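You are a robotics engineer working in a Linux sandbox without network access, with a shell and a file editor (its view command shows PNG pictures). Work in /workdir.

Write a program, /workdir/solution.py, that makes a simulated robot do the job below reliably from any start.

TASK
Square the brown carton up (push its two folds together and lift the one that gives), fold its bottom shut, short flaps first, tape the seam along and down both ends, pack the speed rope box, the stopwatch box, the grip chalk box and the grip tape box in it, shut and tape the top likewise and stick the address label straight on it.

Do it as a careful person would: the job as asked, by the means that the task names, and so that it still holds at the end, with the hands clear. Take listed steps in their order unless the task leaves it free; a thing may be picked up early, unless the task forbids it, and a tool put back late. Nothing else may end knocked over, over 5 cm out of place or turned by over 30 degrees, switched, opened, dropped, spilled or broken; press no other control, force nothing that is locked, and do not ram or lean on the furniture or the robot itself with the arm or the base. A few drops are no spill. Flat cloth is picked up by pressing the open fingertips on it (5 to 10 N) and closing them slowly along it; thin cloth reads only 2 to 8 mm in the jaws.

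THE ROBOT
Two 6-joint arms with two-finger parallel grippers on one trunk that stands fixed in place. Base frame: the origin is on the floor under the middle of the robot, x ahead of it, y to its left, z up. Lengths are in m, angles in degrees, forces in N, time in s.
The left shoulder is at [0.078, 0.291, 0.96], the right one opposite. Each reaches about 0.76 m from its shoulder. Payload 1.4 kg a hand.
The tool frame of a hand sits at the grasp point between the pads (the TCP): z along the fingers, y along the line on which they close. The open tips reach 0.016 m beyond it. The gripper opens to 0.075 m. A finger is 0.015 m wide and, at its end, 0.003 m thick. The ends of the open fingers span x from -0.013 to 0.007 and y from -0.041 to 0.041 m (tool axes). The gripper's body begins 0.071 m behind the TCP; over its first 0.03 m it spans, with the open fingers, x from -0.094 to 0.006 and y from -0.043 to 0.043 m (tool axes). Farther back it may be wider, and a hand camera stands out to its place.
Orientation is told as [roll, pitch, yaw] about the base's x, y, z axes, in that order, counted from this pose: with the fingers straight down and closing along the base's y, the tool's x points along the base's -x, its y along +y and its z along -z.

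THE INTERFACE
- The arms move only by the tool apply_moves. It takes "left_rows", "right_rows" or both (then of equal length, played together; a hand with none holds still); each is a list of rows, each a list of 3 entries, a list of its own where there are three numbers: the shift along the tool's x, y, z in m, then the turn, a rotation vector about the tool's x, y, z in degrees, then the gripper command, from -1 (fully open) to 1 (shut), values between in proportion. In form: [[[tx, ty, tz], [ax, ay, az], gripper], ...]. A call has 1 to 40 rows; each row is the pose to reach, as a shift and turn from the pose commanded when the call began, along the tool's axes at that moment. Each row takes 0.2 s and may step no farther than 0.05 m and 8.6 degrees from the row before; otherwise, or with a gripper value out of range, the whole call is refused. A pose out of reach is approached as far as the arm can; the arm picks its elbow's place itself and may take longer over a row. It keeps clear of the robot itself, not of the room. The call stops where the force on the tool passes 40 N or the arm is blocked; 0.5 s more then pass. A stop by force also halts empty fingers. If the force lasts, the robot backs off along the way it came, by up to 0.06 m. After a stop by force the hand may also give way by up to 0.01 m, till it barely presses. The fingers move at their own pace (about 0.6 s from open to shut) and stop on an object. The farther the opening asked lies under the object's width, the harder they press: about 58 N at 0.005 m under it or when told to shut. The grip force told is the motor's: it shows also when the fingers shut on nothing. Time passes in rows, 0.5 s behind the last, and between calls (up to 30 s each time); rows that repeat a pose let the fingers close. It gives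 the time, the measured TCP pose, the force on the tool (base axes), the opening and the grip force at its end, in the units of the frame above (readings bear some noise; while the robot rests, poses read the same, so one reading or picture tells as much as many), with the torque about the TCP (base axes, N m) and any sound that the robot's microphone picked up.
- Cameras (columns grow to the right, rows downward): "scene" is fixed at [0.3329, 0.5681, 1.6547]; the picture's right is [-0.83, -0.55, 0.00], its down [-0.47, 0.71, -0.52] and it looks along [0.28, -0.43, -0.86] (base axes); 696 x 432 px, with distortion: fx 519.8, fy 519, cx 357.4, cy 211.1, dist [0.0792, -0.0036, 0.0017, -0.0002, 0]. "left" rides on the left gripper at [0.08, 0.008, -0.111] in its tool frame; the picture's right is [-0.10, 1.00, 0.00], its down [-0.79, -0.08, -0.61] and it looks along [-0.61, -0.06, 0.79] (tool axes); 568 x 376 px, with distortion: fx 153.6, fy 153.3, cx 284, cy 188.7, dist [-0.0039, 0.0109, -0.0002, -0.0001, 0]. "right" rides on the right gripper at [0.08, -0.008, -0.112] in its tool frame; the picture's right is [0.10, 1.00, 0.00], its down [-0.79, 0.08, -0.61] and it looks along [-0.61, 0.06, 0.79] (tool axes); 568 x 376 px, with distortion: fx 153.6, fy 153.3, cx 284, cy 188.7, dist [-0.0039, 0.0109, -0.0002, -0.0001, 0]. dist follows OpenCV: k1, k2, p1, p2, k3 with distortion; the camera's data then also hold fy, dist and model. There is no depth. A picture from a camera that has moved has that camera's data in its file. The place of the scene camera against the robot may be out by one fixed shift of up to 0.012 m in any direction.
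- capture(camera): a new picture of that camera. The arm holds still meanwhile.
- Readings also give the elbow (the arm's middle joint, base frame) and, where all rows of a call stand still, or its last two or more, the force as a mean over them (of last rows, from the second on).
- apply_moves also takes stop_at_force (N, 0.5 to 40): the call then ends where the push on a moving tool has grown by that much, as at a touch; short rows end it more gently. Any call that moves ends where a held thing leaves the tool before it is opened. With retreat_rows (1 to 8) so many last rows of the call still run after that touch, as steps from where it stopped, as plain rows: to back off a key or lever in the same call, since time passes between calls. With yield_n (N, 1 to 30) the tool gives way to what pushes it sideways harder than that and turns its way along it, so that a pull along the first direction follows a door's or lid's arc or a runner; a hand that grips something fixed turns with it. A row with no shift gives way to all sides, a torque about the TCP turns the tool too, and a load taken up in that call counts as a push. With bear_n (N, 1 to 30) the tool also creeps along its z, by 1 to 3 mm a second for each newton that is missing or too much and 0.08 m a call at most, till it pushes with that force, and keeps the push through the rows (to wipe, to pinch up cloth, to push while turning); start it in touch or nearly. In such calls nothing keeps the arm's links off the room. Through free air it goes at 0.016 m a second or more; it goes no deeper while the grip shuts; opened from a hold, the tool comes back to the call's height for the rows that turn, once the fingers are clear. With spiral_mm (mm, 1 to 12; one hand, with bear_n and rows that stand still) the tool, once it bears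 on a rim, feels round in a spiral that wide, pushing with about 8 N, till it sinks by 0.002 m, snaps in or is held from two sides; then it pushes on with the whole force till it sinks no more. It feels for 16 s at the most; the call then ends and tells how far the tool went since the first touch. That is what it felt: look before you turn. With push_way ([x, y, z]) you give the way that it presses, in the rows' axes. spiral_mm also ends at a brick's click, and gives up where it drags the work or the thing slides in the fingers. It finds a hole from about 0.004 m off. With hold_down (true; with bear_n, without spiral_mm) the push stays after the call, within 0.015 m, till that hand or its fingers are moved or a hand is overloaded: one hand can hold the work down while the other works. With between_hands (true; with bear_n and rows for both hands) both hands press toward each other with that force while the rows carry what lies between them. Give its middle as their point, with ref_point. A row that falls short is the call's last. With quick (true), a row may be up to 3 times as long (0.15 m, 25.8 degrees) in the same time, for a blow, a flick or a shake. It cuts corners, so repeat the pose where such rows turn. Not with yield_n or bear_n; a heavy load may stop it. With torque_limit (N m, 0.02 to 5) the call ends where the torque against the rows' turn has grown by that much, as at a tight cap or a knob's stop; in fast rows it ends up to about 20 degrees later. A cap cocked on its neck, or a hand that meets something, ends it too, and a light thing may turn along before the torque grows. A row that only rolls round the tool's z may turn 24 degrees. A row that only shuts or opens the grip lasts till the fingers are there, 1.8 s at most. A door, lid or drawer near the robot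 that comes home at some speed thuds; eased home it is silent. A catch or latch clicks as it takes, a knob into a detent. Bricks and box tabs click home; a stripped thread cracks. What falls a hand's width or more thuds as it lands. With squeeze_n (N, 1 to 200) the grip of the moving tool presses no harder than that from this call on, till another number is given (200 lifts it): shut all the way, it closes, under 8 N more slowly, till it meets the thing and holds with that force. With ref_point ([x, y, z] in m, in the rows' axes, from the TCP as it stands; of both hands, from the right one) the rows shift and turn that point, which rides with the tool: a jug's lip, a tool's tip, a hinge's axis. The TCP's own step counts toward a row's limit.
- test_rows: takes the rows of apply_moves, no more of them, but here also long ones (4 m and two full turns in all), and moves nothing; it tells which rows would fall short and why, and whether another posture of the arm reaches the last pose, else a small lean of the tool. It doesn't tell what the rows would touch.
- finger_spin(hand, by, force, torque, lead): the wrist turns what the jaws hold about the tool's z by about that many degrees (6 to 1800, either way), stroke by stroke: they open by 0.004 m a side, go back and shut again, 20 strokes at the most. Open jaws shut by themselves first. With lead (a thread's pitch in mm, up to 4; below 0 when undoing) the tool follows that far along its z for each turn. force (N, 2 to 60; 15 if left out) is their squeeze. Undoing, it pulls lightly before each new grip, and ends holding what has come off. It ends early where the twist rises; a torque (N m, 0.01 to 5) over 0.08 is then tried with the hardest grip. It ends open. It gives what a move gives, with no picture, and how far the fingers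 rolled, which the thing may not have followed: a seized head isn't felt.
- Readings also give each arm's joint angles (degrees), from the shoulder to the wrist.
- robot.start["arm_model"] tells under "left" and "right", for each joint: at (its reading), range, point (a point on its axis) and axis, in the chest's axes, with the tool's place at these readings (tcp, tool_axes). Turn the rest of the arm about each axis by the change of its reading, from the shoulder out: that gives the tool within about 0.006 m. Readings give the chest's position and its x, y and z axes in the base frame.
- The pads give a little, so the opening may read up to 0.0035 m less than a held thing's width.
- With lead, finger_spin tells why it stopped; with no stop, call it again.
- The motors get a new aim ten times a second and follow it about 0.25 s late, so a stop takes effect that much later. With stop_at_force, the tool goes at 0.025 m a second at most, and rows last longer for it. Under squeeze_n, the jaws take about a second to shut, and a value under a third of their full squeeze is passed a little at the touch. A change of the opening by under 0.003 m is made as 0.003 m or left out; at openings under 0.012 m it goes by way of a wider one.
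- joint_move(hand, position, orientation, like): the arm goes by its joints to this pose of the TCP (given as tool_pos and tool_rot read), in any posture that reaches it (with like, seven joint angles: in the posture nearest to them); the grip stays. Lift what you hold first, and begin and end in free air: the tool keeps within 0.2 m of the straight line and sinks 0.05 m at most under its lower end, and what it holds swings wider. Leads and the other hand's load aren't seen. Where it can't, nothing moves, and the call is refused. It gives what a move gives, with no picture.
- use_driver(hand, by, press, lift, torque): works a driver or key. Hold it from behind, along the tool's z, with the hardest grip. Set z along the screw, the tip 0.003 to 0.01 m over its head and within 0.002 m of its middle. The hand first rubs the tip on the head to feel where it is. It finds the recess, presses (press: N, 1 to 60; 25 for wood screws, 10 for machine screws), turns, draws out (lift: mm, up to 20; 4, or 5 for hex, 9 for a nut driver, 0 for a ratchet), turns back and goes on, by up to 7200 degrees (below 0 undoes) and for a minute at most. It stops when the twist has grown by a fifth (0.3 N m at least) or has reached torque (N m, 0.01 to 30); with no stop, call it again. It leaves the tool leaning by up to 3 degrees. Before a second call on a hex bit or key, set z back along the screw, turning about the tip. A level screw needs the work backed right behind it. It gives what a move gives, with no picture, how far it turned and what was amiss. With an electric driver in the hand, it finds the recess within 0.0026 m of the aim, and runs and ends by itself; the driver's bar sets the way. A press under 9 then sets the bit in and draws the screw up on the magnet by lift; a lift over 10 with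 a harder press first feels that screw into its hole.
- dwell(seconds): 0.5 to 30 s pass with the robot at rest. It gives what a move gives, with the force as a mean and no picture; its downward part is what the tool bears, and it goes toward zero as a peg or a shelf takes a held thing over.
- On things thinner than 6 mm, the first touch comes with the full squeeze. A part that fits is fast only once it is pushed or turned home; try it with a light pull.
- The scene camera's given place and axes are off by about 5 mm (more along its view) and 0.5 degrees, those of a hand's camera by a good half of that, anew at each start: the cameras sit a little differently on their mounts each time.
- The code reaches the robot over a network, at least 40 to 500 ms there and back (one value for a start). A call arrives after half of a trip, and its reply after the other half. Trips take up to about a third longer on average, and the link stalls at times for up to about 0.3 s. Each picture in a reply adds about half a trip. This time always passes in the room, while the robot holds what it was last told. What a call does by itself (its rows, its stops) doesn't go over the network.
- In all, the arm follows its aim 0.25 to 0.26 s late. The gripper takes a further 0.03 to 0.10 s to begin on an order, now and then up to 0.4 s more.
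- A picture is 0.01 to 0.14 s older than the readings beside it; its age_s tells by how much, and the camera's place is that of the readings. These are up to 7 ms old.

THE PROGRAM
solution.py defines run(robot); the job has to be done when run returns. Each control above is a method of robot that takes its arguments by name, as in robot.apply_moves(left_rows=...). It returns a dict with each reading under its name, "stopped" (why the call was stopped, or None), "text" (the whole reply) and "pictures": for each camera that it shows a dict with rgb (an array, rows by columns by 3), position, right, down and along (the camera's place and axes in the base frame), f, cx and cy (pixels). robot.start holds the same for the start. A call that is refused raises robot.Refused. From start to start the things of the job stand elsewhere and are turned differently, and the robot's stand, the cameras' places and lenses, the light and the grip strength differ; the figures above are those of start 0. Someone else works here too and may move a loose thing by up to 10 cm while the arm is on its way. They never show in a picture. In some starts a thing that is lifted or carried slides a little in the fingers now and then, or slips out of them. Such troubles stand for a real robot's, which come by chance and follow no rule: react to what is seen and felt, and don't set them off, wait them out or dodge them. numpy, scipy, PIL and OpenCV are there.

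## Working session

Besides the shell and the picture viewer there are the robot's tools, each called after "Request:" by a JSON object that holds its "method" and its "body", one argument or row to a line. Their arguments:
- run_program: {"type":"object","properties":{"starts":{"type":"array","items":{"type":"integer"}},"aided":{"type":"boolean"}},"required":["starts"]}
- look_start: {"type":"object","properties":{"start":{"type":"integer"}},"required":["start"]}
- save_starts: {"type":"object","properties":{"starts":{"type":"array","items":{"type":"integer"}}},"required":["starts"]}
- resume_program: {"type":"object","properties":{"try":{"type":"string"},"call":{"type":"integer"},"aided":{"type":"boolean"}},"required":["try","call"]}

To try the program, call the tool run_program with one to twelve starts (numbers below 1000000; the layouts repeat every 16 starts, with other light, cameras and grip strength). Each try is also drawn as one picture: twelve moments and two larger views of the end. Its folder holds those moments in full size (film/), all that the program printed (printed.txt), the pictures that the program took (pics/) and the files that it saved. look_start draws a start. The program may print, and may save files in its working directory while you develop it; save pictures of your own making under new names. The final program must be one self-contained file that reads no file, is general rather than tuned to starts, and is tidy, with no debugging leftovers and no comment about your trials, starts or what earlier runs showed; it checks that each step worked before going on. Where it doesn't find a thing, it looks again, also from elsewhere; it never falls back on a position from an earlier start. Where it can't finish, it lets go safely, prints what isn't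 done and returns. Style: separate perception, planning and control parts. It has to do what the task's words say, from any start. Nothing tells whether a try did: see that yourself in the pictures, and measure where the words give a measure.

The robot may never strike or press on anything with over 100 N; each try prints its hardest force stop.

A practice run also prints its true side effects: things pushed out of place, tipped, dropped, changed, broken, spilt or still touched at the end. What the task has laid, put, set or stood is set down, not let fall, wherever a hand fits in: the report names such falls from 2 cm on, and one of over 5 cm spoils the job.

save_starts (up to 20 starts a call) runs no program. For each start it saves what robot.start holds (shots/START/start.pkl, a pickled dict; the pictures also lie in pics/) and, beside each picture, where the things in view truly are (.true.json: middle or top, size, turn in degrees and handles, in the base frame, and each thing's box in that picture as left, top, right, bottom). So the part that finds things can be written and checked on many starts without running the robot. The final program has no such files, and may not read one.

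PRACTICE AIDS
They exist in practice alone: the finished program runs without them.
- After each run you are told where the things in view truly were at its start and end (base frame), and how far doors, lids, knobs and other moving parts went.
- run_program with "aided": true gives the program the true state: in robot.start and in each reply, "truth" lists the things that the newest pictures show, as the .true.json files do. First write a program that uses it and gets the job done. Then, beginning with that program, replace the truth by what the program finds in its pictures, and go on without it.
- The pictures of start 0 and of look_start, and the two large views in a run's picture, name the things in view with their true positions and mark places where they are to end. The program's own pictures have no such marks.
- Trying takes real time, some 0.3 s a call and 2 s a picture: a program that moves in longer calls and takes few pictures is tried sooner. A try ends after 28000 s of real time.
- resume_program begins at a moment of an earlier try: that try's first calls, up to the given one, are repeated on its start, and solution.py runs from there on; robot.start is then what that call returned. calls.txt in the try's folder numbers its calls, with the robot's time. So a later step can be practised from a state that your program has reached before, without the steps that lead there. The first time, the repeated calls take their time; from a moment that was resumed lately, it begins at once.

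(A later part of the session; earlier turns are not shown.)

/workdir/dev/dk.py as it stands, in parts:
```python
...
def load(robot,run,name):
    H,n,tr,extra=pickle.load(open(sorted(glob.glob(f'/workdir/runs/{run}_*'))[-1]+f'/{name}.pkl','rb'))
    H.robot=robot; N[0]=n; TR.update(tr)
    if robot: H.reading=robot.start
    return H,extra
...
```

View /workdir/v/a.png

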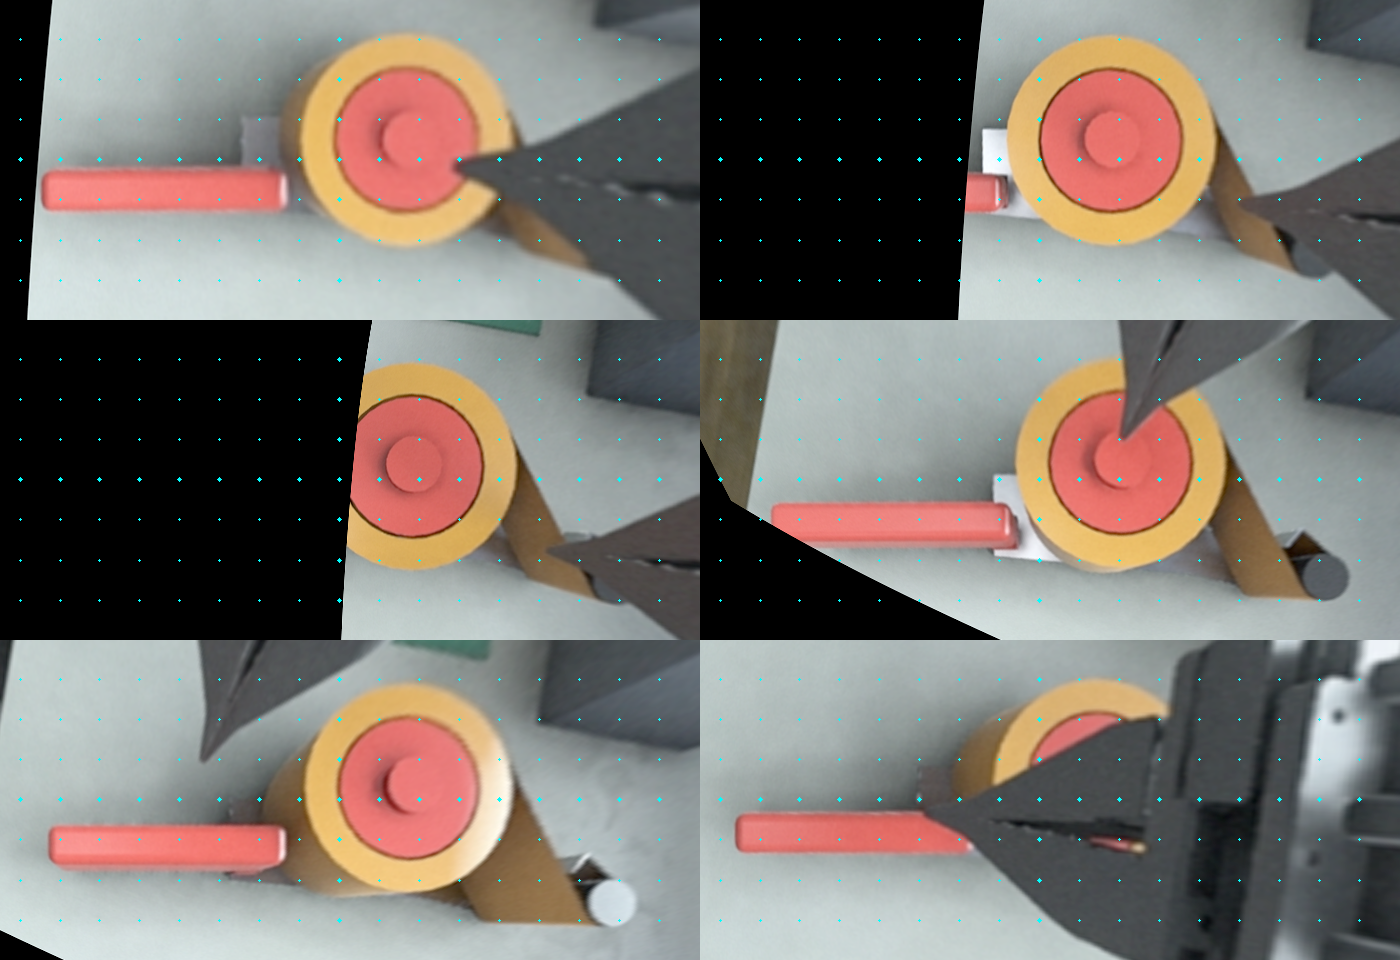

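```bash
cd /workdir; ls; ls dev dev/src runs
```

```text
dev
pics
runs
shots
solution.py
start0
v
dev:
__pycache__
an1.py
an2.py
an3.py
an4.py
an5.py
cal
dk.py
e1.py
kin0.py
kit.py
p.sh
src
t.py

dev/src:
00_geometry.py
10_calibration.py
30_control.py
60_job.py

runs:
002_start4
003_start4
004_start4
005_start9
006_start4
006_start9
007_start9
008_start9
009_start9
010_start9
011_start9
012_start9
013_start9
```

```bash
cd /workdir; cat dev/src/00_geometry.py dev/src/30_control.py
```

```text
import cv2
import numpy as np
from scipy.optimize import least_squares
from scipy.spatial.transform import Rotation

# =====================================================================================
# Geometry: rotations, the arms' kinematics, cameras
# =====================================================================================

HANDS = ("left", "right")
X, Y, Z = np.eye(3)
FINGERS_DOWN = np.diag([-1.0, 1.0, -1.0])


class Failed(Exception):
    """A step that could not be done or confirmed."""


def vec(*values):
    return np.array(values, float)


def unit(v):
    return np.asarray(v, float) / np.linalg.norm(v)


def wrap(angle, period=360.0):
    return (angle + period / 2) % period - period / 2


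def cosd(angle):
    return np.cos(np.radians(angle))


def sind(angle):
    return np.sin(np.radians(angle))


def atand(y, x):
    return np.degrees(np.arctan2(y, x))


def rx(a):
    c, s = cosd(a), sind(a)
    return np.array([[1, 0, 0], [0, c, -s], [0, s, c]])


def ry(a):
    c, s = cosd(a), sind(a)
    return np.array([[c, 0, s], [0, 1, 0], [-s, 0, c]])


def rz(a):
    c, s = cosd(a), sind(a)
    return np.array([[c, -s, 0], [s, c, 0], [0, 0, 1]])


def rotation(rotvec):
    return cv2.Rodrigues(np.radians(np.asarray(rotvec, float)))[0]


def rotvec(R):
    return Rotation.from_matrix(R).as_rotvec(degrees=True)


def from_rpy(roll, pitch, yaw):
    return rz(yaw) @ ry(pitch) @ rx(roll) @ FINGERS_DOWN


def to_rpy(R):
    return Rotation.from_matrix(R @ FINGERS_DOWN).as_euler("xyz", degrees=True)


def axes(z, x):
    """The rotation with this z axis whose x axis lies nearest to x."""
    z = unit(z)
    x = unit(np.asarray(x, float) - z * np.dot(x, z))
    return np.column_stack([x, np.cross(z, x), z])


class Pose:
    """A rigid frame: position p and rotation R."""

    def __init__(self, p, R=np.eye(3)):
        self.p, self.R = np.array(p, float), np.array(R, float)

    def __matmul__(self, other):
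        return Pose(self.p + self.R @ other.p, self.R @ other.R)

    def __add__(self, shift):
        return Pose(self.p + shift, self.R)

    def inverse(self):
        return Pose(-self.R.T @ self.p, self.R.T)

    def at(self, *point):
        """Local points (one as three numbers, or an array of them) in the outer frame."""
        return self.p + np.asarray(point[0] if len(point) == 1 else point, float) @ self.R.T

    def local(self, points):
        return (np.asarray(points, float) - self.p) @ self.R

    def blend(self, other, t):
        return Pose(self.p + t * (other.p - self.p), self.R @ rotation(t * rotvec(self.R.T @ other.R)))

    def gap(self, other):
        """Distance and angle to another pose."""
        return np.linalg.norm(other.p - self.p), np.linalg.norm(rotvec(self.R.T @ other.R))

    @property
    def yaw(self):
        return atand(self.R[1, 0], self.R[0, 0])


class Arm:
    """Kinematics of one arm, with its calibration. Joint vectors are readings, in degrees."""

    LOW = vec(-148, -88, 17, -88, 2, -118)
    HIGH = vec(173, 118, 175, 88, 178, 118)
    UPPER, FORE, WRIST = 0.264, vec(-0.06, 0, 0.245), 0.074
    TOOL = vec(0.044, 0, 0.1663)

    def __init__(self, name):
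        self.name = name
        self.side = 1 if name == "right" else -1
        self.base = vec(0.06, -0.3 * self.side, 0.96)
        self.offsets = np.zeros(6)
        self.mount = None

    def chain(self, q):
        """Shoulder, elbow and the two wrist points, and the tool's pose, at these joint angles."""
        s = self.side
        R = rz(s * q[0])
        shoulder = self.base + 0.02 * R[:, 0]
        R = R @ ry(q[1])
        elbow = shoulder + self.UPPER * R[:, 2]
        R = R @ ry(q[2])
        wrist = elbow + R @ self.FORE
        R = R @ ry(q[3])
        cuff = wrist + self.WRIST * R[:, 2]
        R = R @ rx(s * (q[4] - 90)) @ rz(s * q[5])
        return [shoulder, elbow, wrist, cuff], Pose(cuff + R @ self.TOOL, R)

    def solve(self, pose):
        """Joint angles of the elbow-up posture at this pose, or None if it is too far."""
        s = self.side
        w = pose.p - pose.R @ self.TOOL - self.base
        turn = atand(w[1], w[0])
        M = rz(-turn) @ pose.R
        swing = np.degrees(np.arcsin(np.clip(-M[1, 2], -1, 1)))
        pitch = atand(M[0, 2], M[2, 2])
        N = (ry(pitch) @ rx(swing)).T @ M
        r = np.hypot(w[0], w[1]) - 0.02 - self.WRIST * sind(pitch)
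        z = w[2] - self.WRIST * cosd(pitch)
        fore = np.linalg.norm(self.FORE)
        c = (r * r + z * z - self.UPPER ** 2 - fore ** 2) / (2 * self.UPPER * fore)
        if abs(c) > 1:
            return None
        bend = np.degrees(np.arccos(c))
        lift = atand(r, z) - atand(fore * sind(bend), self.UPPER + fore * cosd(bend))
        elbow = bend - atand(self.FORE[0], self.FORE[2])
        return vec(s * turn, lift, elbow, wrap(pitch - lift - elbow), 90 + s * swing, s * atand(N[1, 0], N[0, 0]))

    def jacobian(self, q):
        """Motion of the tool (linear, angular) for a radian of each joint."""
        (shoulder, elbow, wrist, cuff), tool = self.chain(q + self.offsets)
        pitch = rz(self.side * (q[0] + self.offsets[0]))[:, 1]
        swing = np.cross(pitch, unit(cuff - wrist))
        joints = [(self.base, self.side * Z), (shoulder, pitch), (elbow, pitch), (wrist, pitch),
                  (cuff, self.side * swing), (cuff, self.side * tool.R[:, 2])]
        return np.array([np.r_[np.cross(axis, tool.p - point), axis] for point, axis in joints]).T

    def nominal(self, q):
        return self.chain(q)[1]

    def tool(self, q):
        """Where the tool truly is at these readings."""
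        return self.nominal(q + self.offsets)

    def joints(self, pose):
        """The readings at which the tool truly is at this pose, or None."""
        q = self.solve(pose)
        return None if q is None else q - self.offsets

    def margin(self, pose):
        """Degrees left to the nearest joint limit; negative if the pose is out of reach."""
        q = self.joints(pose)
        return -99.0 if q is None else min((q - self.LOW).min(), (self.HIGH - q).min())


class View:
    """A picture with its camera."""

    def __init__(self, picture, name, joints=None):
        self.name, self.joints = name, joints
        self.rgb = np.ascontiguousarray(picture["rgb"], np.uint8)
        u, _, v = np.linalg.svd(np.column_stack([picture["right"], picture["down"], picture["along"]]))
        self.pose = Pose(picture["position"], u @ v)
        self.K = np.array([[picture["f"], 0, picture["cx"]], [0, picture.get("fy", picture["f"]), picture["cy"]], [0, 0, 1]])
        self.dist = np.array(picture.get("dist", [0] * 5), float)

    def project(self, points):
        """Pixels of these points; those far off the camera's axis come out far off the picture."""
        c = self.pose.local(points)
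        ahead = c[..., 2] > 0.35 * np.linalg.norm(c, axis=-1)
        x, y = np.moveaxis(c[..., :2] / np.where(ahead, c[..., 2], 1.0)[..., None], -1, 0)
        k1, k2, p1, p2, k3 = self.dist
        r = x * x + y * y
        gain = 1 + r * (k1 + r * (k2 + r * k3))
        u = x * gain + 2 * p1 * x * y + p2 * (r + 2 * x * x)
        v = y * gain + p1 * (r + 2 * y * y) + 2 * p2 * x * y
        pixels = np.stack([u * self.K[0, 0] + self.K[0, 2], v * self.K[1, 1] + self.K[1, 2]], -1)
        return np.where(ahead[..., None], pixels, -1e4)

    def bearings(self, pixels):
        """Unit rays of these pixels in the camera's own frame."""
        points = np.asarray(pixels, float).reshape(-1, 1, 2)
        n = cv2.undistortPointsIter(points, self.K, self.dist, None, None, (3, 40, 1e-7)).reshape(-1, 2)
        rays = np.column_stack([n, np.ones(len(n))])
        return rays / np.linalg.norm(rays, axis=1, keepdims=True)

    def on_level(self, pixels, z):
        rays = self.bearings(pixels) @ self.pose.R.T
        return self.pose.p + rays * ((z - self.pose.p[2]) / rays[:, 2])[:, None]


# =====================================================================================
# Control: motion of the two hands
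# =====================================================================================

OPEN, SHUT, MAX_OPENING = -1.0, 1.0, 0.075
TIP = vec(0, 0, 0.016)
FREE = np.zeros(3)


def grip_for(opening):
    return float(np.clip(1 - 2 * opening / MAX_OPENING, OPEN, SHUT))


class Way:
    """A waypoint: the tool's pose, the grip, and the force it is to exert at a point given in its own frame.

    What is left out stays as it was."""

    def __init__(self, pose=None, grip=None, push=None, at=TIP):
        self.pose, self.grip, self.push, self.at = pose, grip, push, at


class Hands:
    """Moves the hands along paths of true poses, making up for the joints' offsets and friction."""

    FRICTION = vec(0.43, 1.05, 1.0, 1.0, 0.9, 0.9)
    STIFFNESS = np.radians(vec(80, 80, 80, 10, 10, 10))

    def __init__(self, robot):
        self.robot = robot
        self.reading = robot.start
        self.arms = {name: Arm(name) for name in HANDS}
        self.sent = {name: self.read_pose(name) for name in HANDS}
        self.aim = {name: self.joints(name) for name in HANDS}
        self.lead = {name: np.zeros(6) for name in HANDS}
        self.grip = {name: OPEN for name in HANDS}
        self.push = {name: np.zeros(6) for name in HANDS}
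        self.load = {name: None for name in HANDS}
        for name, arm in self.arms.items():
            arm.mount = self.sent[name].inverse() @ View(robot.start["pictures"][name], name).pose

    # ---- readings

    def call(self, control, **arguments):
        reply = getattr(self.robot, control)(**arguments)
        if "left_tool_pos" in reply:
            self.reading = reply
        return reply

    def read_pose(self, hand):
        return Pose(self.reading[hand + "_tool_pos"], from_rpy(*self.reading[hand + "_tool_rot"]))

    def joints(self, hand):
        return np.delete(np.array(self.reading[hand + "_joint angles"], float), 2)

    def pose(self, hand):
        """Where the tool truly is."""
        return self.arms[hand].tool(self.joints(hand))

    def target(self, hand):
        """Where the tool was last told to be."""
        return self.arms[hand].tool(self.aim[hand])

    def opening(self, hand):
        return self.reading[hand + "_width"]

    def look(self, camera):
        view = View(self.call("capture", camera=camera)["pictures"][camera], camera)
        view.hidden = np.zeros(view.rgb.shape[:2], bool)
        if camera in HANDS:
            view.joints = self.joints(camera)
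            view.pose = self.pose(camera) @ self.arms[camera].mount
            view.hidden = gripper_mask(view, self.arms[camera], self.opening(camera))
        return view

    # ---- motion

    def strain(self, hand, q, wrench):
        """How far the joints must be told beyond q to exert this wrench and to bear what the hand carries."""
        arm = self.arms[hand]
        if self.load[hand]:
            weight, centre = self.load[hand]
            wrench = wrench + weight * np.r_[Z, np.cross(arm.tool(q).R @ centre, Z)]
        return arm.jacobian(q).T @ wrench / self.STIFFNESS

    def play(self, tracks, rest=1, **options):
        """Plays tracks of (joints, grip, wrench), one entry a row, for one hand or both together."""
        rows = {}
        for hand, track in tracks.items():
            arm, last, lead = self.arms[hand], self.aim[hand], self.lead[hand]
            rows[hand] = []
            for q, grip, wrench in track + track[-1:] * rest:
                lead = np.clip(lead + 4 * (q - last), -self.FRICTION, self.FRICTION)
                told = np.clip(q + lead + self.strain(hand, q, wrench), arm.LOW + 0.3, arm.HIGH - 0.3)
                rows[hand].append((arm.nominal(told), grip))
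                last = q
            self.aim[hand], self.lead[hand], self.push[hand] = last, lead, wrench
        steps, last = [], {hand: self.sent[hand] for hand in tracks}
        for row in zip(*rows.values()):
            gaps = np.array([last[hand].gap(pose) for hand, (pose, _) in zip(tracks, row)])
            parts = int((gaps / (0.048, 8.3)).max()) + 1
            steps += [{hand: (last[hand].blend(pose, k / parts), grip) for hand, (pose, grip) in zip(tracks, row)}
                      for k in range(1, parts + 1)]
            last = {hand: pose for hand, (pose, _) in zip(tracks, row)}
        for begin in range(0, len(steps), 40):
            arguments = {}
            for hand in tracks:
                back = self.sent[hand].inverse()
                moves = [(back @ step[hand][0], step[hand][1]) for step in steps[begin:begin + 40]]
                arguments[hand + "_rows"] = [[move.p.tolist(), rotvec(move.R).tolist(), float(grip)] for move, grip in moves]
                self.sent[hand], self.grip[hand] = steps[begin:begin + 40][-1][hand]
            reply = self.call("apply_moves", **arguments, **options)
            if reply["stopped"] or "out of reach" in reply["text"]:
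                for hand in tracks:
                    self.resync(hand)
                return False
        return True

    def resync(self, hand):
        """Makes the commanded pose known again after a call that ended early."""
        q, pose = self.joints(hand), self.read_pose(hand)
        try:
            self.call("joint_move", hand=hand, position=pose.p.tolist(), orientation=to_rpy(pose.R).tolist(),
                      like=np.insert(q, 2, 0).tolist())
        except self.robot.Refused:
            pass
        self.sent[hand], self.aim[hand], self.lead[hand], self.push[hand] = pose, q, np.zeros(6), np.zeros(6)

    def follow(self, speed=0.12, spin=30.0, rest=1, curved=False, options=None, **paths):
        """Moves through waypoints (poses or Ways), given per hand; both hands keep in step.

        Legs are straight, or with `curved` straight in joint space."""
        tracks = {hand: [] for hand in paths}
        state = {hand: (self.target(hand), self.aim[hand], self.grip[hand], self.push[hand]) for hand in paths}
        for ways in zip(*paths.values()):
            goal, count = {}, 1
            for hand, way in zip(paths, ways):
                way = way if isinstance(way, Way) else Way(way)
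                before, q_before, grip, wrench_before = state[hand]
                pose = way.pose or before
                q = self.reach(hand, pose) if way.pose else q_before
                wrench = wrench_before if way.push is None else np.r_[way.push, np.cross(pose.R @ way.at, way.push)]
                goal[hand] = (pose, q, grip if way.grip is None else way.grip, wrench)
                distance, angle = before.gap(pose)
                seconds = max(distance / speed, angle / spin, abs(q - q_before).max() / (1.5 * spin),
                              np.linalg.norm((wrench - wrench_before)[:3]) / 12)
                count = max(count, int(np.ceil(seconds / 0.2 - 1e-3)))
            for hand in paths:
                (a, qa, _, wa), (b, qb, grip, wb) = state[hand], goal[hand]
                tracks[hand] += [(qa + t * (qb - qa) if curved or a is b else self.reach(hand, a.blend(b, t)),
                                  grip, wa + t * (wb - wa)) for t in np.arange(1, count + 1) / count]
            state = goal
        return self.play(tracks, rest, **(options or {}))

    def reach(self, hand, pose):
        arm = self.arms[hand]
        if arm.margin(pose) < -2:
            raise Failed(f"the {hand} hand cannot reach {np.round(pose.p, 3).tolist()}")
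        return arm.joints(pose)

    def move(self, hand, *waypoints, **settings):
        return self.follow(**{hand: waypoints}, **settings)

    def shift(self, hand, by, **settings):
        return self.move(hand, self.target(hand) + by, **settings)

    def set_grip(self, hand, grip, squeeze=None):
        return self.move(hand, Way(grip=grip), rest=5, options={"squeeze_n": squeeze} if squeeze else None)

    def exerted(self, hand):
        """The force that the tool exerts, from how far the joints are held back."""
        arm, q = self.arms[hand], self.joints(hand)
        torque = self.STIFFNESS * (arm.solve(self.sent[hand]) - q - self.lead[hand] - self.strain(hand, q, np.zeros(6)))
        J = arm.jacobian(q)
        at_tip = J[:3] + np.cross(J[3:].T, arm.tool(q).R @ TIP).T
        weight = 1 / (self.STIFFNESS * self.FRICTION)
        return np.linalg.lstsq(at_tip.T * weight[:, None], torque * weight, rcond=None)[0]
```

```bash
cd /workdir; cat dev/src/10_calibration.py dev/src/60_job.py dev/dk.py dev/t.py; cat solution.py
```

```text
# =====================================================================================
# Perception: calibration of the arms from what their cameras see
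# =====================================================================================

def gripper_mask(view, arm, opening):
    """True on the pixels of a hand camera that the hand itself covers."""
    camera = View.__new__(View)
    camera.pose, camera.K, camera.dist = arm.mount, view.K, view.dist
    mask = np.zeros(view.rgb.shape[:2], np.uint8)
    solids = [[(x, y, z) for x in (-0.09, -0.002) for y in (-0.05, 0.05) for z in (-0.072, -0.1)],
              [(x, y, z) for x in (-0.075, -0.012) for y in (-0.032, 0.032) for z in (-0.09, -0.16)]]
    for s in (-1, 1):
        inner = s * opening / 2
        solids.append([(x, inner + s * y, 0.017) for x in (-0.008, 0.008) for y in (0, 0.004)]
                      + [(x, inner + s * y, -0.072) for x in (-0.07, 0.002) for y in (0, 0.028)])
    for solid in solids:
        cv2.fillConvexPoly(mask, cv2.convexHull(np.round(camera.project(np.array(solid))).astype(np.int32)), 1)
    return cv2.dilate(mask, np.ones((5, 5), np.uint8)) > 0


def find_features(view):
    """Bearings and descriptors of a picture's SIFT features."""
    gray = cv2.cvtColor(view.rgb, cv2.COLOR_RGB2GRAY)
    sift = cv2.SIFT_create(1200, 4, 0.015, 10, 1.2, True)
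    points, descriptors = sift.detectAndCompute(gray, (~view.hidden).astype(np.uint8))
    if len(points) < 10:
        return np.zeros((0, 3)), np.zeros((0, 128), np.float32)
    return view.bearings([k.pt for k in points]), np.sqrt(descriptors / descriptors.sum(1, keepdims=True))


def match_features(views, most=60):
    """Rows of (view, view, bearing, bearing) for the features that two pictures share."""
    features = [find_features(view) for view in views]
    rng = np.random.default_rng(0)
    rows = []
    for i, (rays_i, descriptors_i) in enumerate(features):
        for j, (rays_j, descriptors_j) in enumerate(features[:i]):
            if min(len(rays_i), len(rays_j)) == 0 or views[i].pose.gap(views[j].pose)[0] < 0.03:
                continue
            likeness = descriptors_i @ descriptors_j.T
            a, b = np.arange(len(rays_i)), likeness.argmax(1)
            mutual = likeness.argmax(0)[b] == a
            best = likeness[a, b]
            likeness[a, b] = 0
            a = a[mutual & (1 - best < 0.55 * (1 - likeness.max(1)))]
            if len(a) >= 8:
                rows += [(i, j, *rays_i[k], *rays_j[b[k]]) for k in rng.permutation(a)[:most]]
    return np.array(rows).reshape(-1, 8)


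def calibrate_arms(arms, views):
    """Sets the joint offsets and camera mounts under which all pictures agree with each other.

    Returns the number of feature pairs that agree."""
    matches = match_features(views)
    first, second = matches[:, 0].astype(int), matches[:, 1].astype(int)
    mounts = {name: arm.mount for name, arm in arms.items()}
    spread = np.r_[np.tile([0.7, 0.8, 0.8, 2.0, 2.5, 2.5] + [0.002] * 3 + [0.25] * 3, 2),
                   np.tile([0.0006] * 3 + [0.12] * 3, len(views))]

    def mount(x, name):
        own = x[12 * HANDS.index(name):]
        return Pose(mounts[name].p + own[6:9], rotation(own[9:12]) @ mounts[name].R)

    def camera(x, k):
        name, slack = views[k].name, x[24 + 6 * k:30 + 6 * k]
        pose = arms[name].nominal(views[k].joints + x[12 * HANDS.index(name):][:6]) @ mount(x, name)
        return Pose(pose.p + slack[:3], rotation(slack[3:]) @ pose.R)

    x = np.zeros(len(spread))
    for scale in np.r_[np.geomspace(0.06, 0.003, 12), [0.003] * 6]:
        poses = [camera(x, k) for k in range(len(views))]
        motion = np.zeros((len(views), 6, len(x)))
        for k, view in enumerate(views):
            for n in (*(12 * HANDS.index(view.name) + np.arange(12)), *(24 + 6 * k + np.arange(6))):
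                moved = camera(x + 0.01 * spread * (np.arange(len(x)) == n), k)
                motion[k, :, n] = 100 * np.r_[moved.p - poses[k].p, np.radians(rotvec(moved.R @ poses[k].R.T))]
        p, R = np.array([c.p for c in poses]), np.array([c.R for c in poses])
        a = np.einsum("nij,nj->ni", R[first], matches[:, 2:5])
        b = np.einsum("nij,nj->ni", R[second], matches[:, 5:8])
        base = p[second] - p[first]
        normal, at_a, at_b = np.cross(a, b), np.cross(b, base), np.cross(base, a)
        size = np.sqrt((at_a ** 2).sum(1) + (at_b ** 2).sum(1))
        error = (normal * base).sum(1) / size
        along = normal - base * ((normal * base).sum(1) / (base ** 2).sum(1))[:, None]
        J = np.zeros((len(matches), len(views), 6))
        J[np.arange(len(matches)), first] = np.hstack([-along, np.cross(a, at_a)]) / size[:, None]
        J[np.arange(len(matches)), second] = np.hstack([along, np.cross(b, at_b)]) / size[:, None]
        J = J.reshape(len(matches), -1) @ motion.reshape(-1, len(x))
        weight = 1 / (1 + (error / scale) ** 2) ** 2 / (2 * scale) ** 2
        x -= spread * np.linalg.solve(J.T @ (J * weight[:, None]) + np.eye(len(x)), J.T @ (weight * error) + x / spread)
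    for name, arm in arms.items():
        arm.offsets, arm.mount = x[12 * HANDS.index(name):][:6].copy(), mount(x, name)
    for k, view in enumerate(views):
        view.pose = camera(x, k)
    return int((abs(error) < 0.005).sum())


# =====================================================================================
# The job
# =====================================================================================

# Joint angles of the right arm for the survey; the left arm mirrors them by taking the same.
SURVEY = [(5, 10, 85, 80, 90, 0), (-20, 35, 75, 60, 55, 10), (-15, 15, 115, 25, 110, -35), (0, -10, 130, 55, 65, -45),
          (15, 45, 55, 80, 80, -85), (28, 20, 100, 75, 100, -10), (20, 35, 90, 35, 85, 45), (5, 45, 65, 75, 120, 80),
          (-25, 10, 115, 65, 125, -10), (-5, 55, 40, 85, 85, -15), (15, -15, 120, 75, 90, 10)]


def survey(hands):
    """Looks at the table from many postures and calibrates the arms on these pictures."""
    views = []
    for posture in SURVEY:
        hands.follow(speed=0.2, spin=40, rest=4, curved=True,
                     **{hand: [hands.arms[hand].tool(vec(*posture))] for hand in HANDS})
        views += [hands.look(hand) for hand in HANDS]
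    agreeing = calibrate_arms(hands.arms, views)
    print("agree", agreeing)
    return views
"""development kit: the solution's parts plus tracing, checkpoints and truth"""
import glob,pickle,os,sys,json,time,types
if 'sol' not in sys.modules:
    sol=types.ModuleType('sol'); sys.modules['sol']=sol
    for f in sorted(glob.glob('/workdir/dev/src/*.py')): exec(compile(open(f).read(),f,'exec'),sol.__dict__)
import sol
from sol import *
np.set_printoptions(precision=4,suppress=True,linewidth=200)
A=vec
TR={}; N=[0]
def note(o):
    for t in o.get('truth',[]): TR[t['name'].replace('brown carton','C')]=dict(t,n=N[0])
_call=Hands.call
def call(s,control,**k):
    N[0]+=1
    o=_call(s,control,**k); note(o)
    extra=[l for l in o['text'].split('\n') if not l.startswith(('left_','right_','chest','clock','taken')) and 'joints allow' not in l]
    if extra or o.get('stopped'): print('   !!',N[0],control,o.get('stopped'),extra)
    return o
Hands.call=call
def show(H,*hs,tag=''):
    for h in hs or HANDS:
        p,t=H.pose(h),H.target(h)
        print(f"#{N[0]} t={H.reading['clock']} {tag} {h[0]} {np.round(p.p,3)} err {np.round((p.p-t.p)*1e3,1)} dq {np.round(H.joints(h)-H.aim[h],1)} F {np.round(H.exerted(h),1)} ft {np.round(H.reading[h+'_ft_force'])} w {H.opening(h)}")
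def carton(tag=''):
    c=TR.get('C',{})
    print(f'   [{tag}]',c.get('centre'),c.get('size'),c.get('yaw'),c.get('tilt'),'' if c.get('n')==N[0] else '(old)',' '.join(f"{''.join(w[0] for w in k.split()[1:])}={t['now']:.{1 if k.endswith('wall') else 0}f}{'' if t['n']==N[0] else '?'}" for k,t in sorted(TR.items()) if 'now' in t))
def save(name,H,**extra):
    r=H.robot; H.robot=None
    pickle.dump((H,N[0],TR,extra),open(name+'.pkl','wb')); H.robot=r
    print('CHECKPOINT',name,'call',N[0])
def load(robot,run,name):
    H,n,tr,extra=pickle.load(open(sorted(glob.glob(f'/workdir/runs/{run}_*'))[-1]+f'/{name}.pkl','rb'))
    H.robot=robot; N[0]=n; TR.update(tr)
    if robot: H.reading=robot.start
    return H,extra
def fresh(robot,start):
    H=Hands(robot); note(robot.start)
    for h,(o,m) in pickle.load(open(f'/workdir/dev/cal/{start}.pkl','rb')).items(): H.arms[h].offsets=o; H.arms[h].mount=m
    return H
def ortho(view,x0,x1,y0,y1,z,res=0.001):
    Yy,Xx=np.meshgrid(np.arange(y1,y0,-res),np.arange(x1,x0,-res))
    uv=view.project(np.stack([Xx,Yy,np.full_like(Xx,z)],-1)).astype(np.float32)
    return cv2.remap(view.rgb,uv[...,0],uv[...,1],cv2.INTER_CUBIC)
def tile(ims,out,cols=2,scale=1):
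    ims=[cv2.resize(np.ascontiguousarray(i[...,::-1]),None,fx=scale,fy=scale,interpolation=cv2.INTER_CUBIC if scale>=1 else cv2.INTER_AREA) for i in ims]
    H=max(i.shape[0] for i in ims); W=max(i.shape[1] for i in ims); rows=-(-len(ims)//cols)
    o=np.zeros((rows*H,cols*W,3),np.uint8)
    for k,i in enumerate(ims): o[k//cols*H:k//cols*H+i.shape[0],k%cols*W:k%cols*W+i.shape[1]]=i
    cv2.imwrite(out,o)

def tip(p,R): return Pose(np.asarray(p)-0.016*R[:,2],R)
def short():
    c=TR['C']; return f"{c['centre']} y{c['yaw']} t{c['tilt']} wall={max((t['n'],t['now'] if 'back' not in k else 180-t['now']) for k,t in TR.items() if k.endswith('wall'))[1]:.1f}"
#!/usr/bin/env python3
"""tile pictures of the newest (or given) run: t.py [-r run] [-s scale] [-c cols] [-x l,t,r,b] filter..."""
import sys,glob,argparse; sys.path.insert(0,'/workdir/dev')
from kit import *
a=argparse.ArgumentParser(); a.add_argument('-r'); a.add_argument('-s',type=float,default=1); a.add_argument('-c',type=int,default=2); a.add_argument('-x'); a.add_argument('-n',type=int,default=1); a.add_argument('-N',type=int,default=9999); a.add_argument('-o',default='a'); a.add_argument('f',nargs='*'); a=a.parse_args()
run=sorted(glob.glob('/workdir/runs/'+(a.r+'_*' if a.r else '*')))[-1]
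fs=[f for f in sorted(glob.glob(run+'/pics/*.png')) if (not a.f or any(x in os.path.basename(f) for x in a.f)) and a.n<=int(os.path.basename(f).split('_')[0])<=a.N]
print(run,len(fs)); tile(fs,f'/workdir/v/{a.o}.png',a.c,a.s,list(map(int,a.x.split(','))) if a.x else None,flip=True)
import sys; sys.path.insert(0,'/workdir/dev')
from dk import *
def run(robot):
    H=fresh(robot,9); h='right'; H.move('left',Pose(A(0.25,0.5,0.98),from_rpy(0,0,30)),curved=True)
    H.move(h,Way(Pose(A(0.4,-0.42,0.92),from_rpy(0,0,0)),SHUT),curved=True); V=[H.look(h)]
    for p,r in [((0.5,-0.43,0.83),(0,0,0)),((0.52,-0.43,0.80),(0,5,0)),((0.52,-0.48,0.795),(-10,0,-70)),((0.53,-0.50,0.795),(-10,-10,-90)),((0.53,-0.44,0.80),(0,-10,0)),((0.53,-0.38,0.80),(15,-10,70)),((0.45,-0.40,0.81),(0,0,70)),((0.34,-0.42,0.81),(0,0,70)),((0.36,-0.44,0.81),(0,10,0))]:
        P=Pose(p,from_rpy(*r))
        if H.arms[h].margin(P)<0: print('no',p,r,H.arms[h].joints(P)); continue
        H.move(h,P,curved=True,rest=4); V.append(H.look(h))
    save('g',H,V=V)
```

View /workdir/v/b.png

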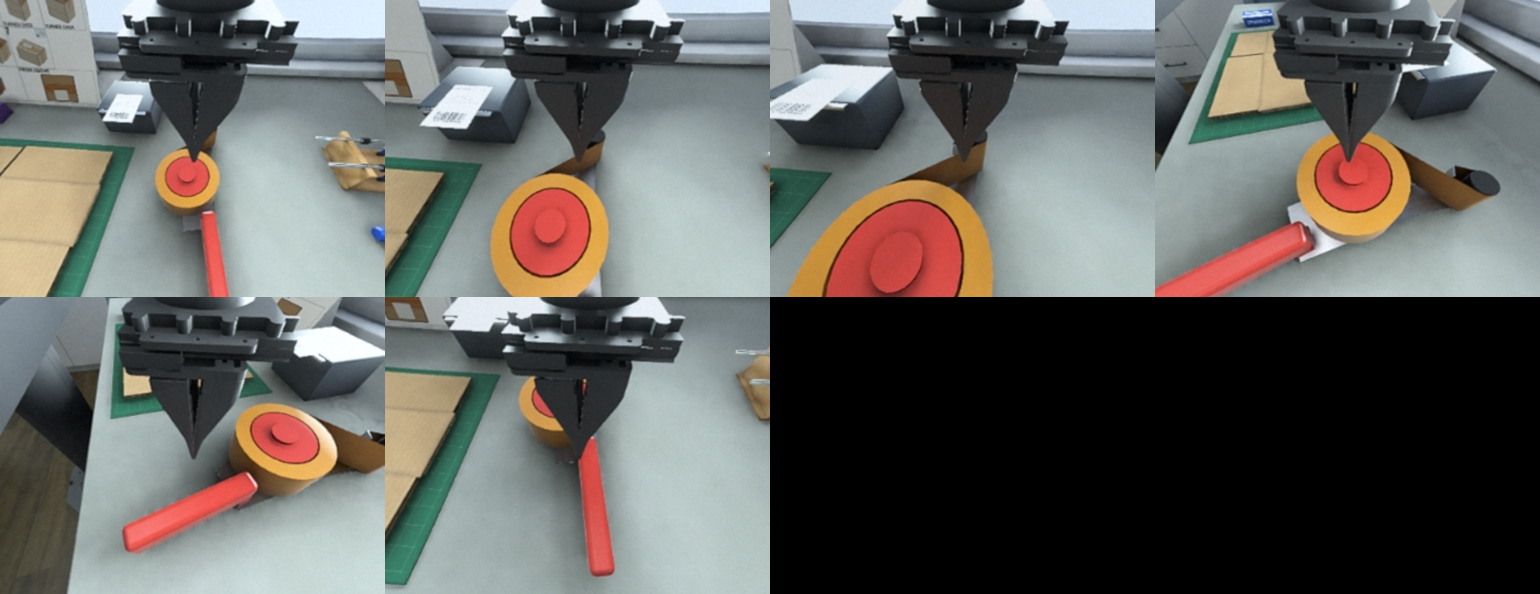

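Request:
{"method": "look_start", "body": {
  "start": 9
}}

```text
clock: 0.0
left_tool_pos: [0.3254, 0.228, 0.9551]
left_tool_rot: [0.4, -0.4, -0.4]
left_ft_force: [-0.6, -0.2, 0.6]
left_moment: [0.02, 0.01, -0.03]
left_width: 0.0751
left_gripper_force: 0.1
left_joint angles: [13.4, 9.9, 0.0, 99.4, 70.4, 90.4, 13.0]
left_elbow: [0.124, 0.285, 1.22]
right_tool_pos: [0.2821, -0.4304, 0.9865]
right_tool_rot: [-0.3, 0.9, -0.5]
right_ft_force: [-0.3, 0.4, -0.7]
right_moment: [-0.03, -0.01, -0.02]
right_width: 0.0751
right_gripper_force: 0.0
right_joint angles: [-25.8, 5.9, 0.0, 97.0, 77.7, 90.7, -25.3]
right_elbow: [0.1029, -0.3211, 1.2232]
chest position: [0.0, -0.0, 0.96]
chest axes: [[1.0, 0.0004, 0.0], [-0.0004, 1.0, 0.0], [0.0, 0.0, 1.0]]
pictures: runs/014_start9/pics/000_scene.png, runs/014_start9/pics/000_right.png, runs/014_start9/pics/000_left.png
```

View /workdir/runs/014_start9/pics/000_scene.png

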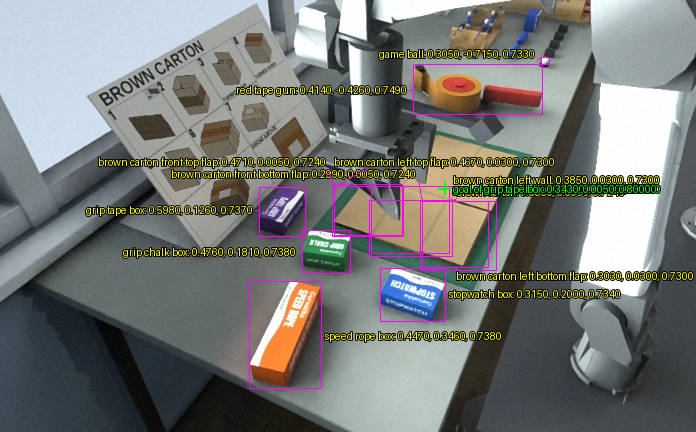

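```bash
cd /workdir; python3 -c "
import json
d=json.load(open('shots/9/'+[f for f in __import__('os').listdir('shots/9') if f.endswith('scene.true.json')][0])) if any(f.endswith('scene.true.json') for f in __import__('os').listdir('shots/9')) else None
print(d)
"; ls shots/9 shots/9/* | head -30
```

```text
None
shots/9/start.pkl

shots/9:
pics
start.pkl

shots/9/pics:
000_left.json
000_left.png
000_left.true.json
000_right.json
000_right.png
000_right.true.json
000_scene.json
000_scene.png
000_scene.true.json
```

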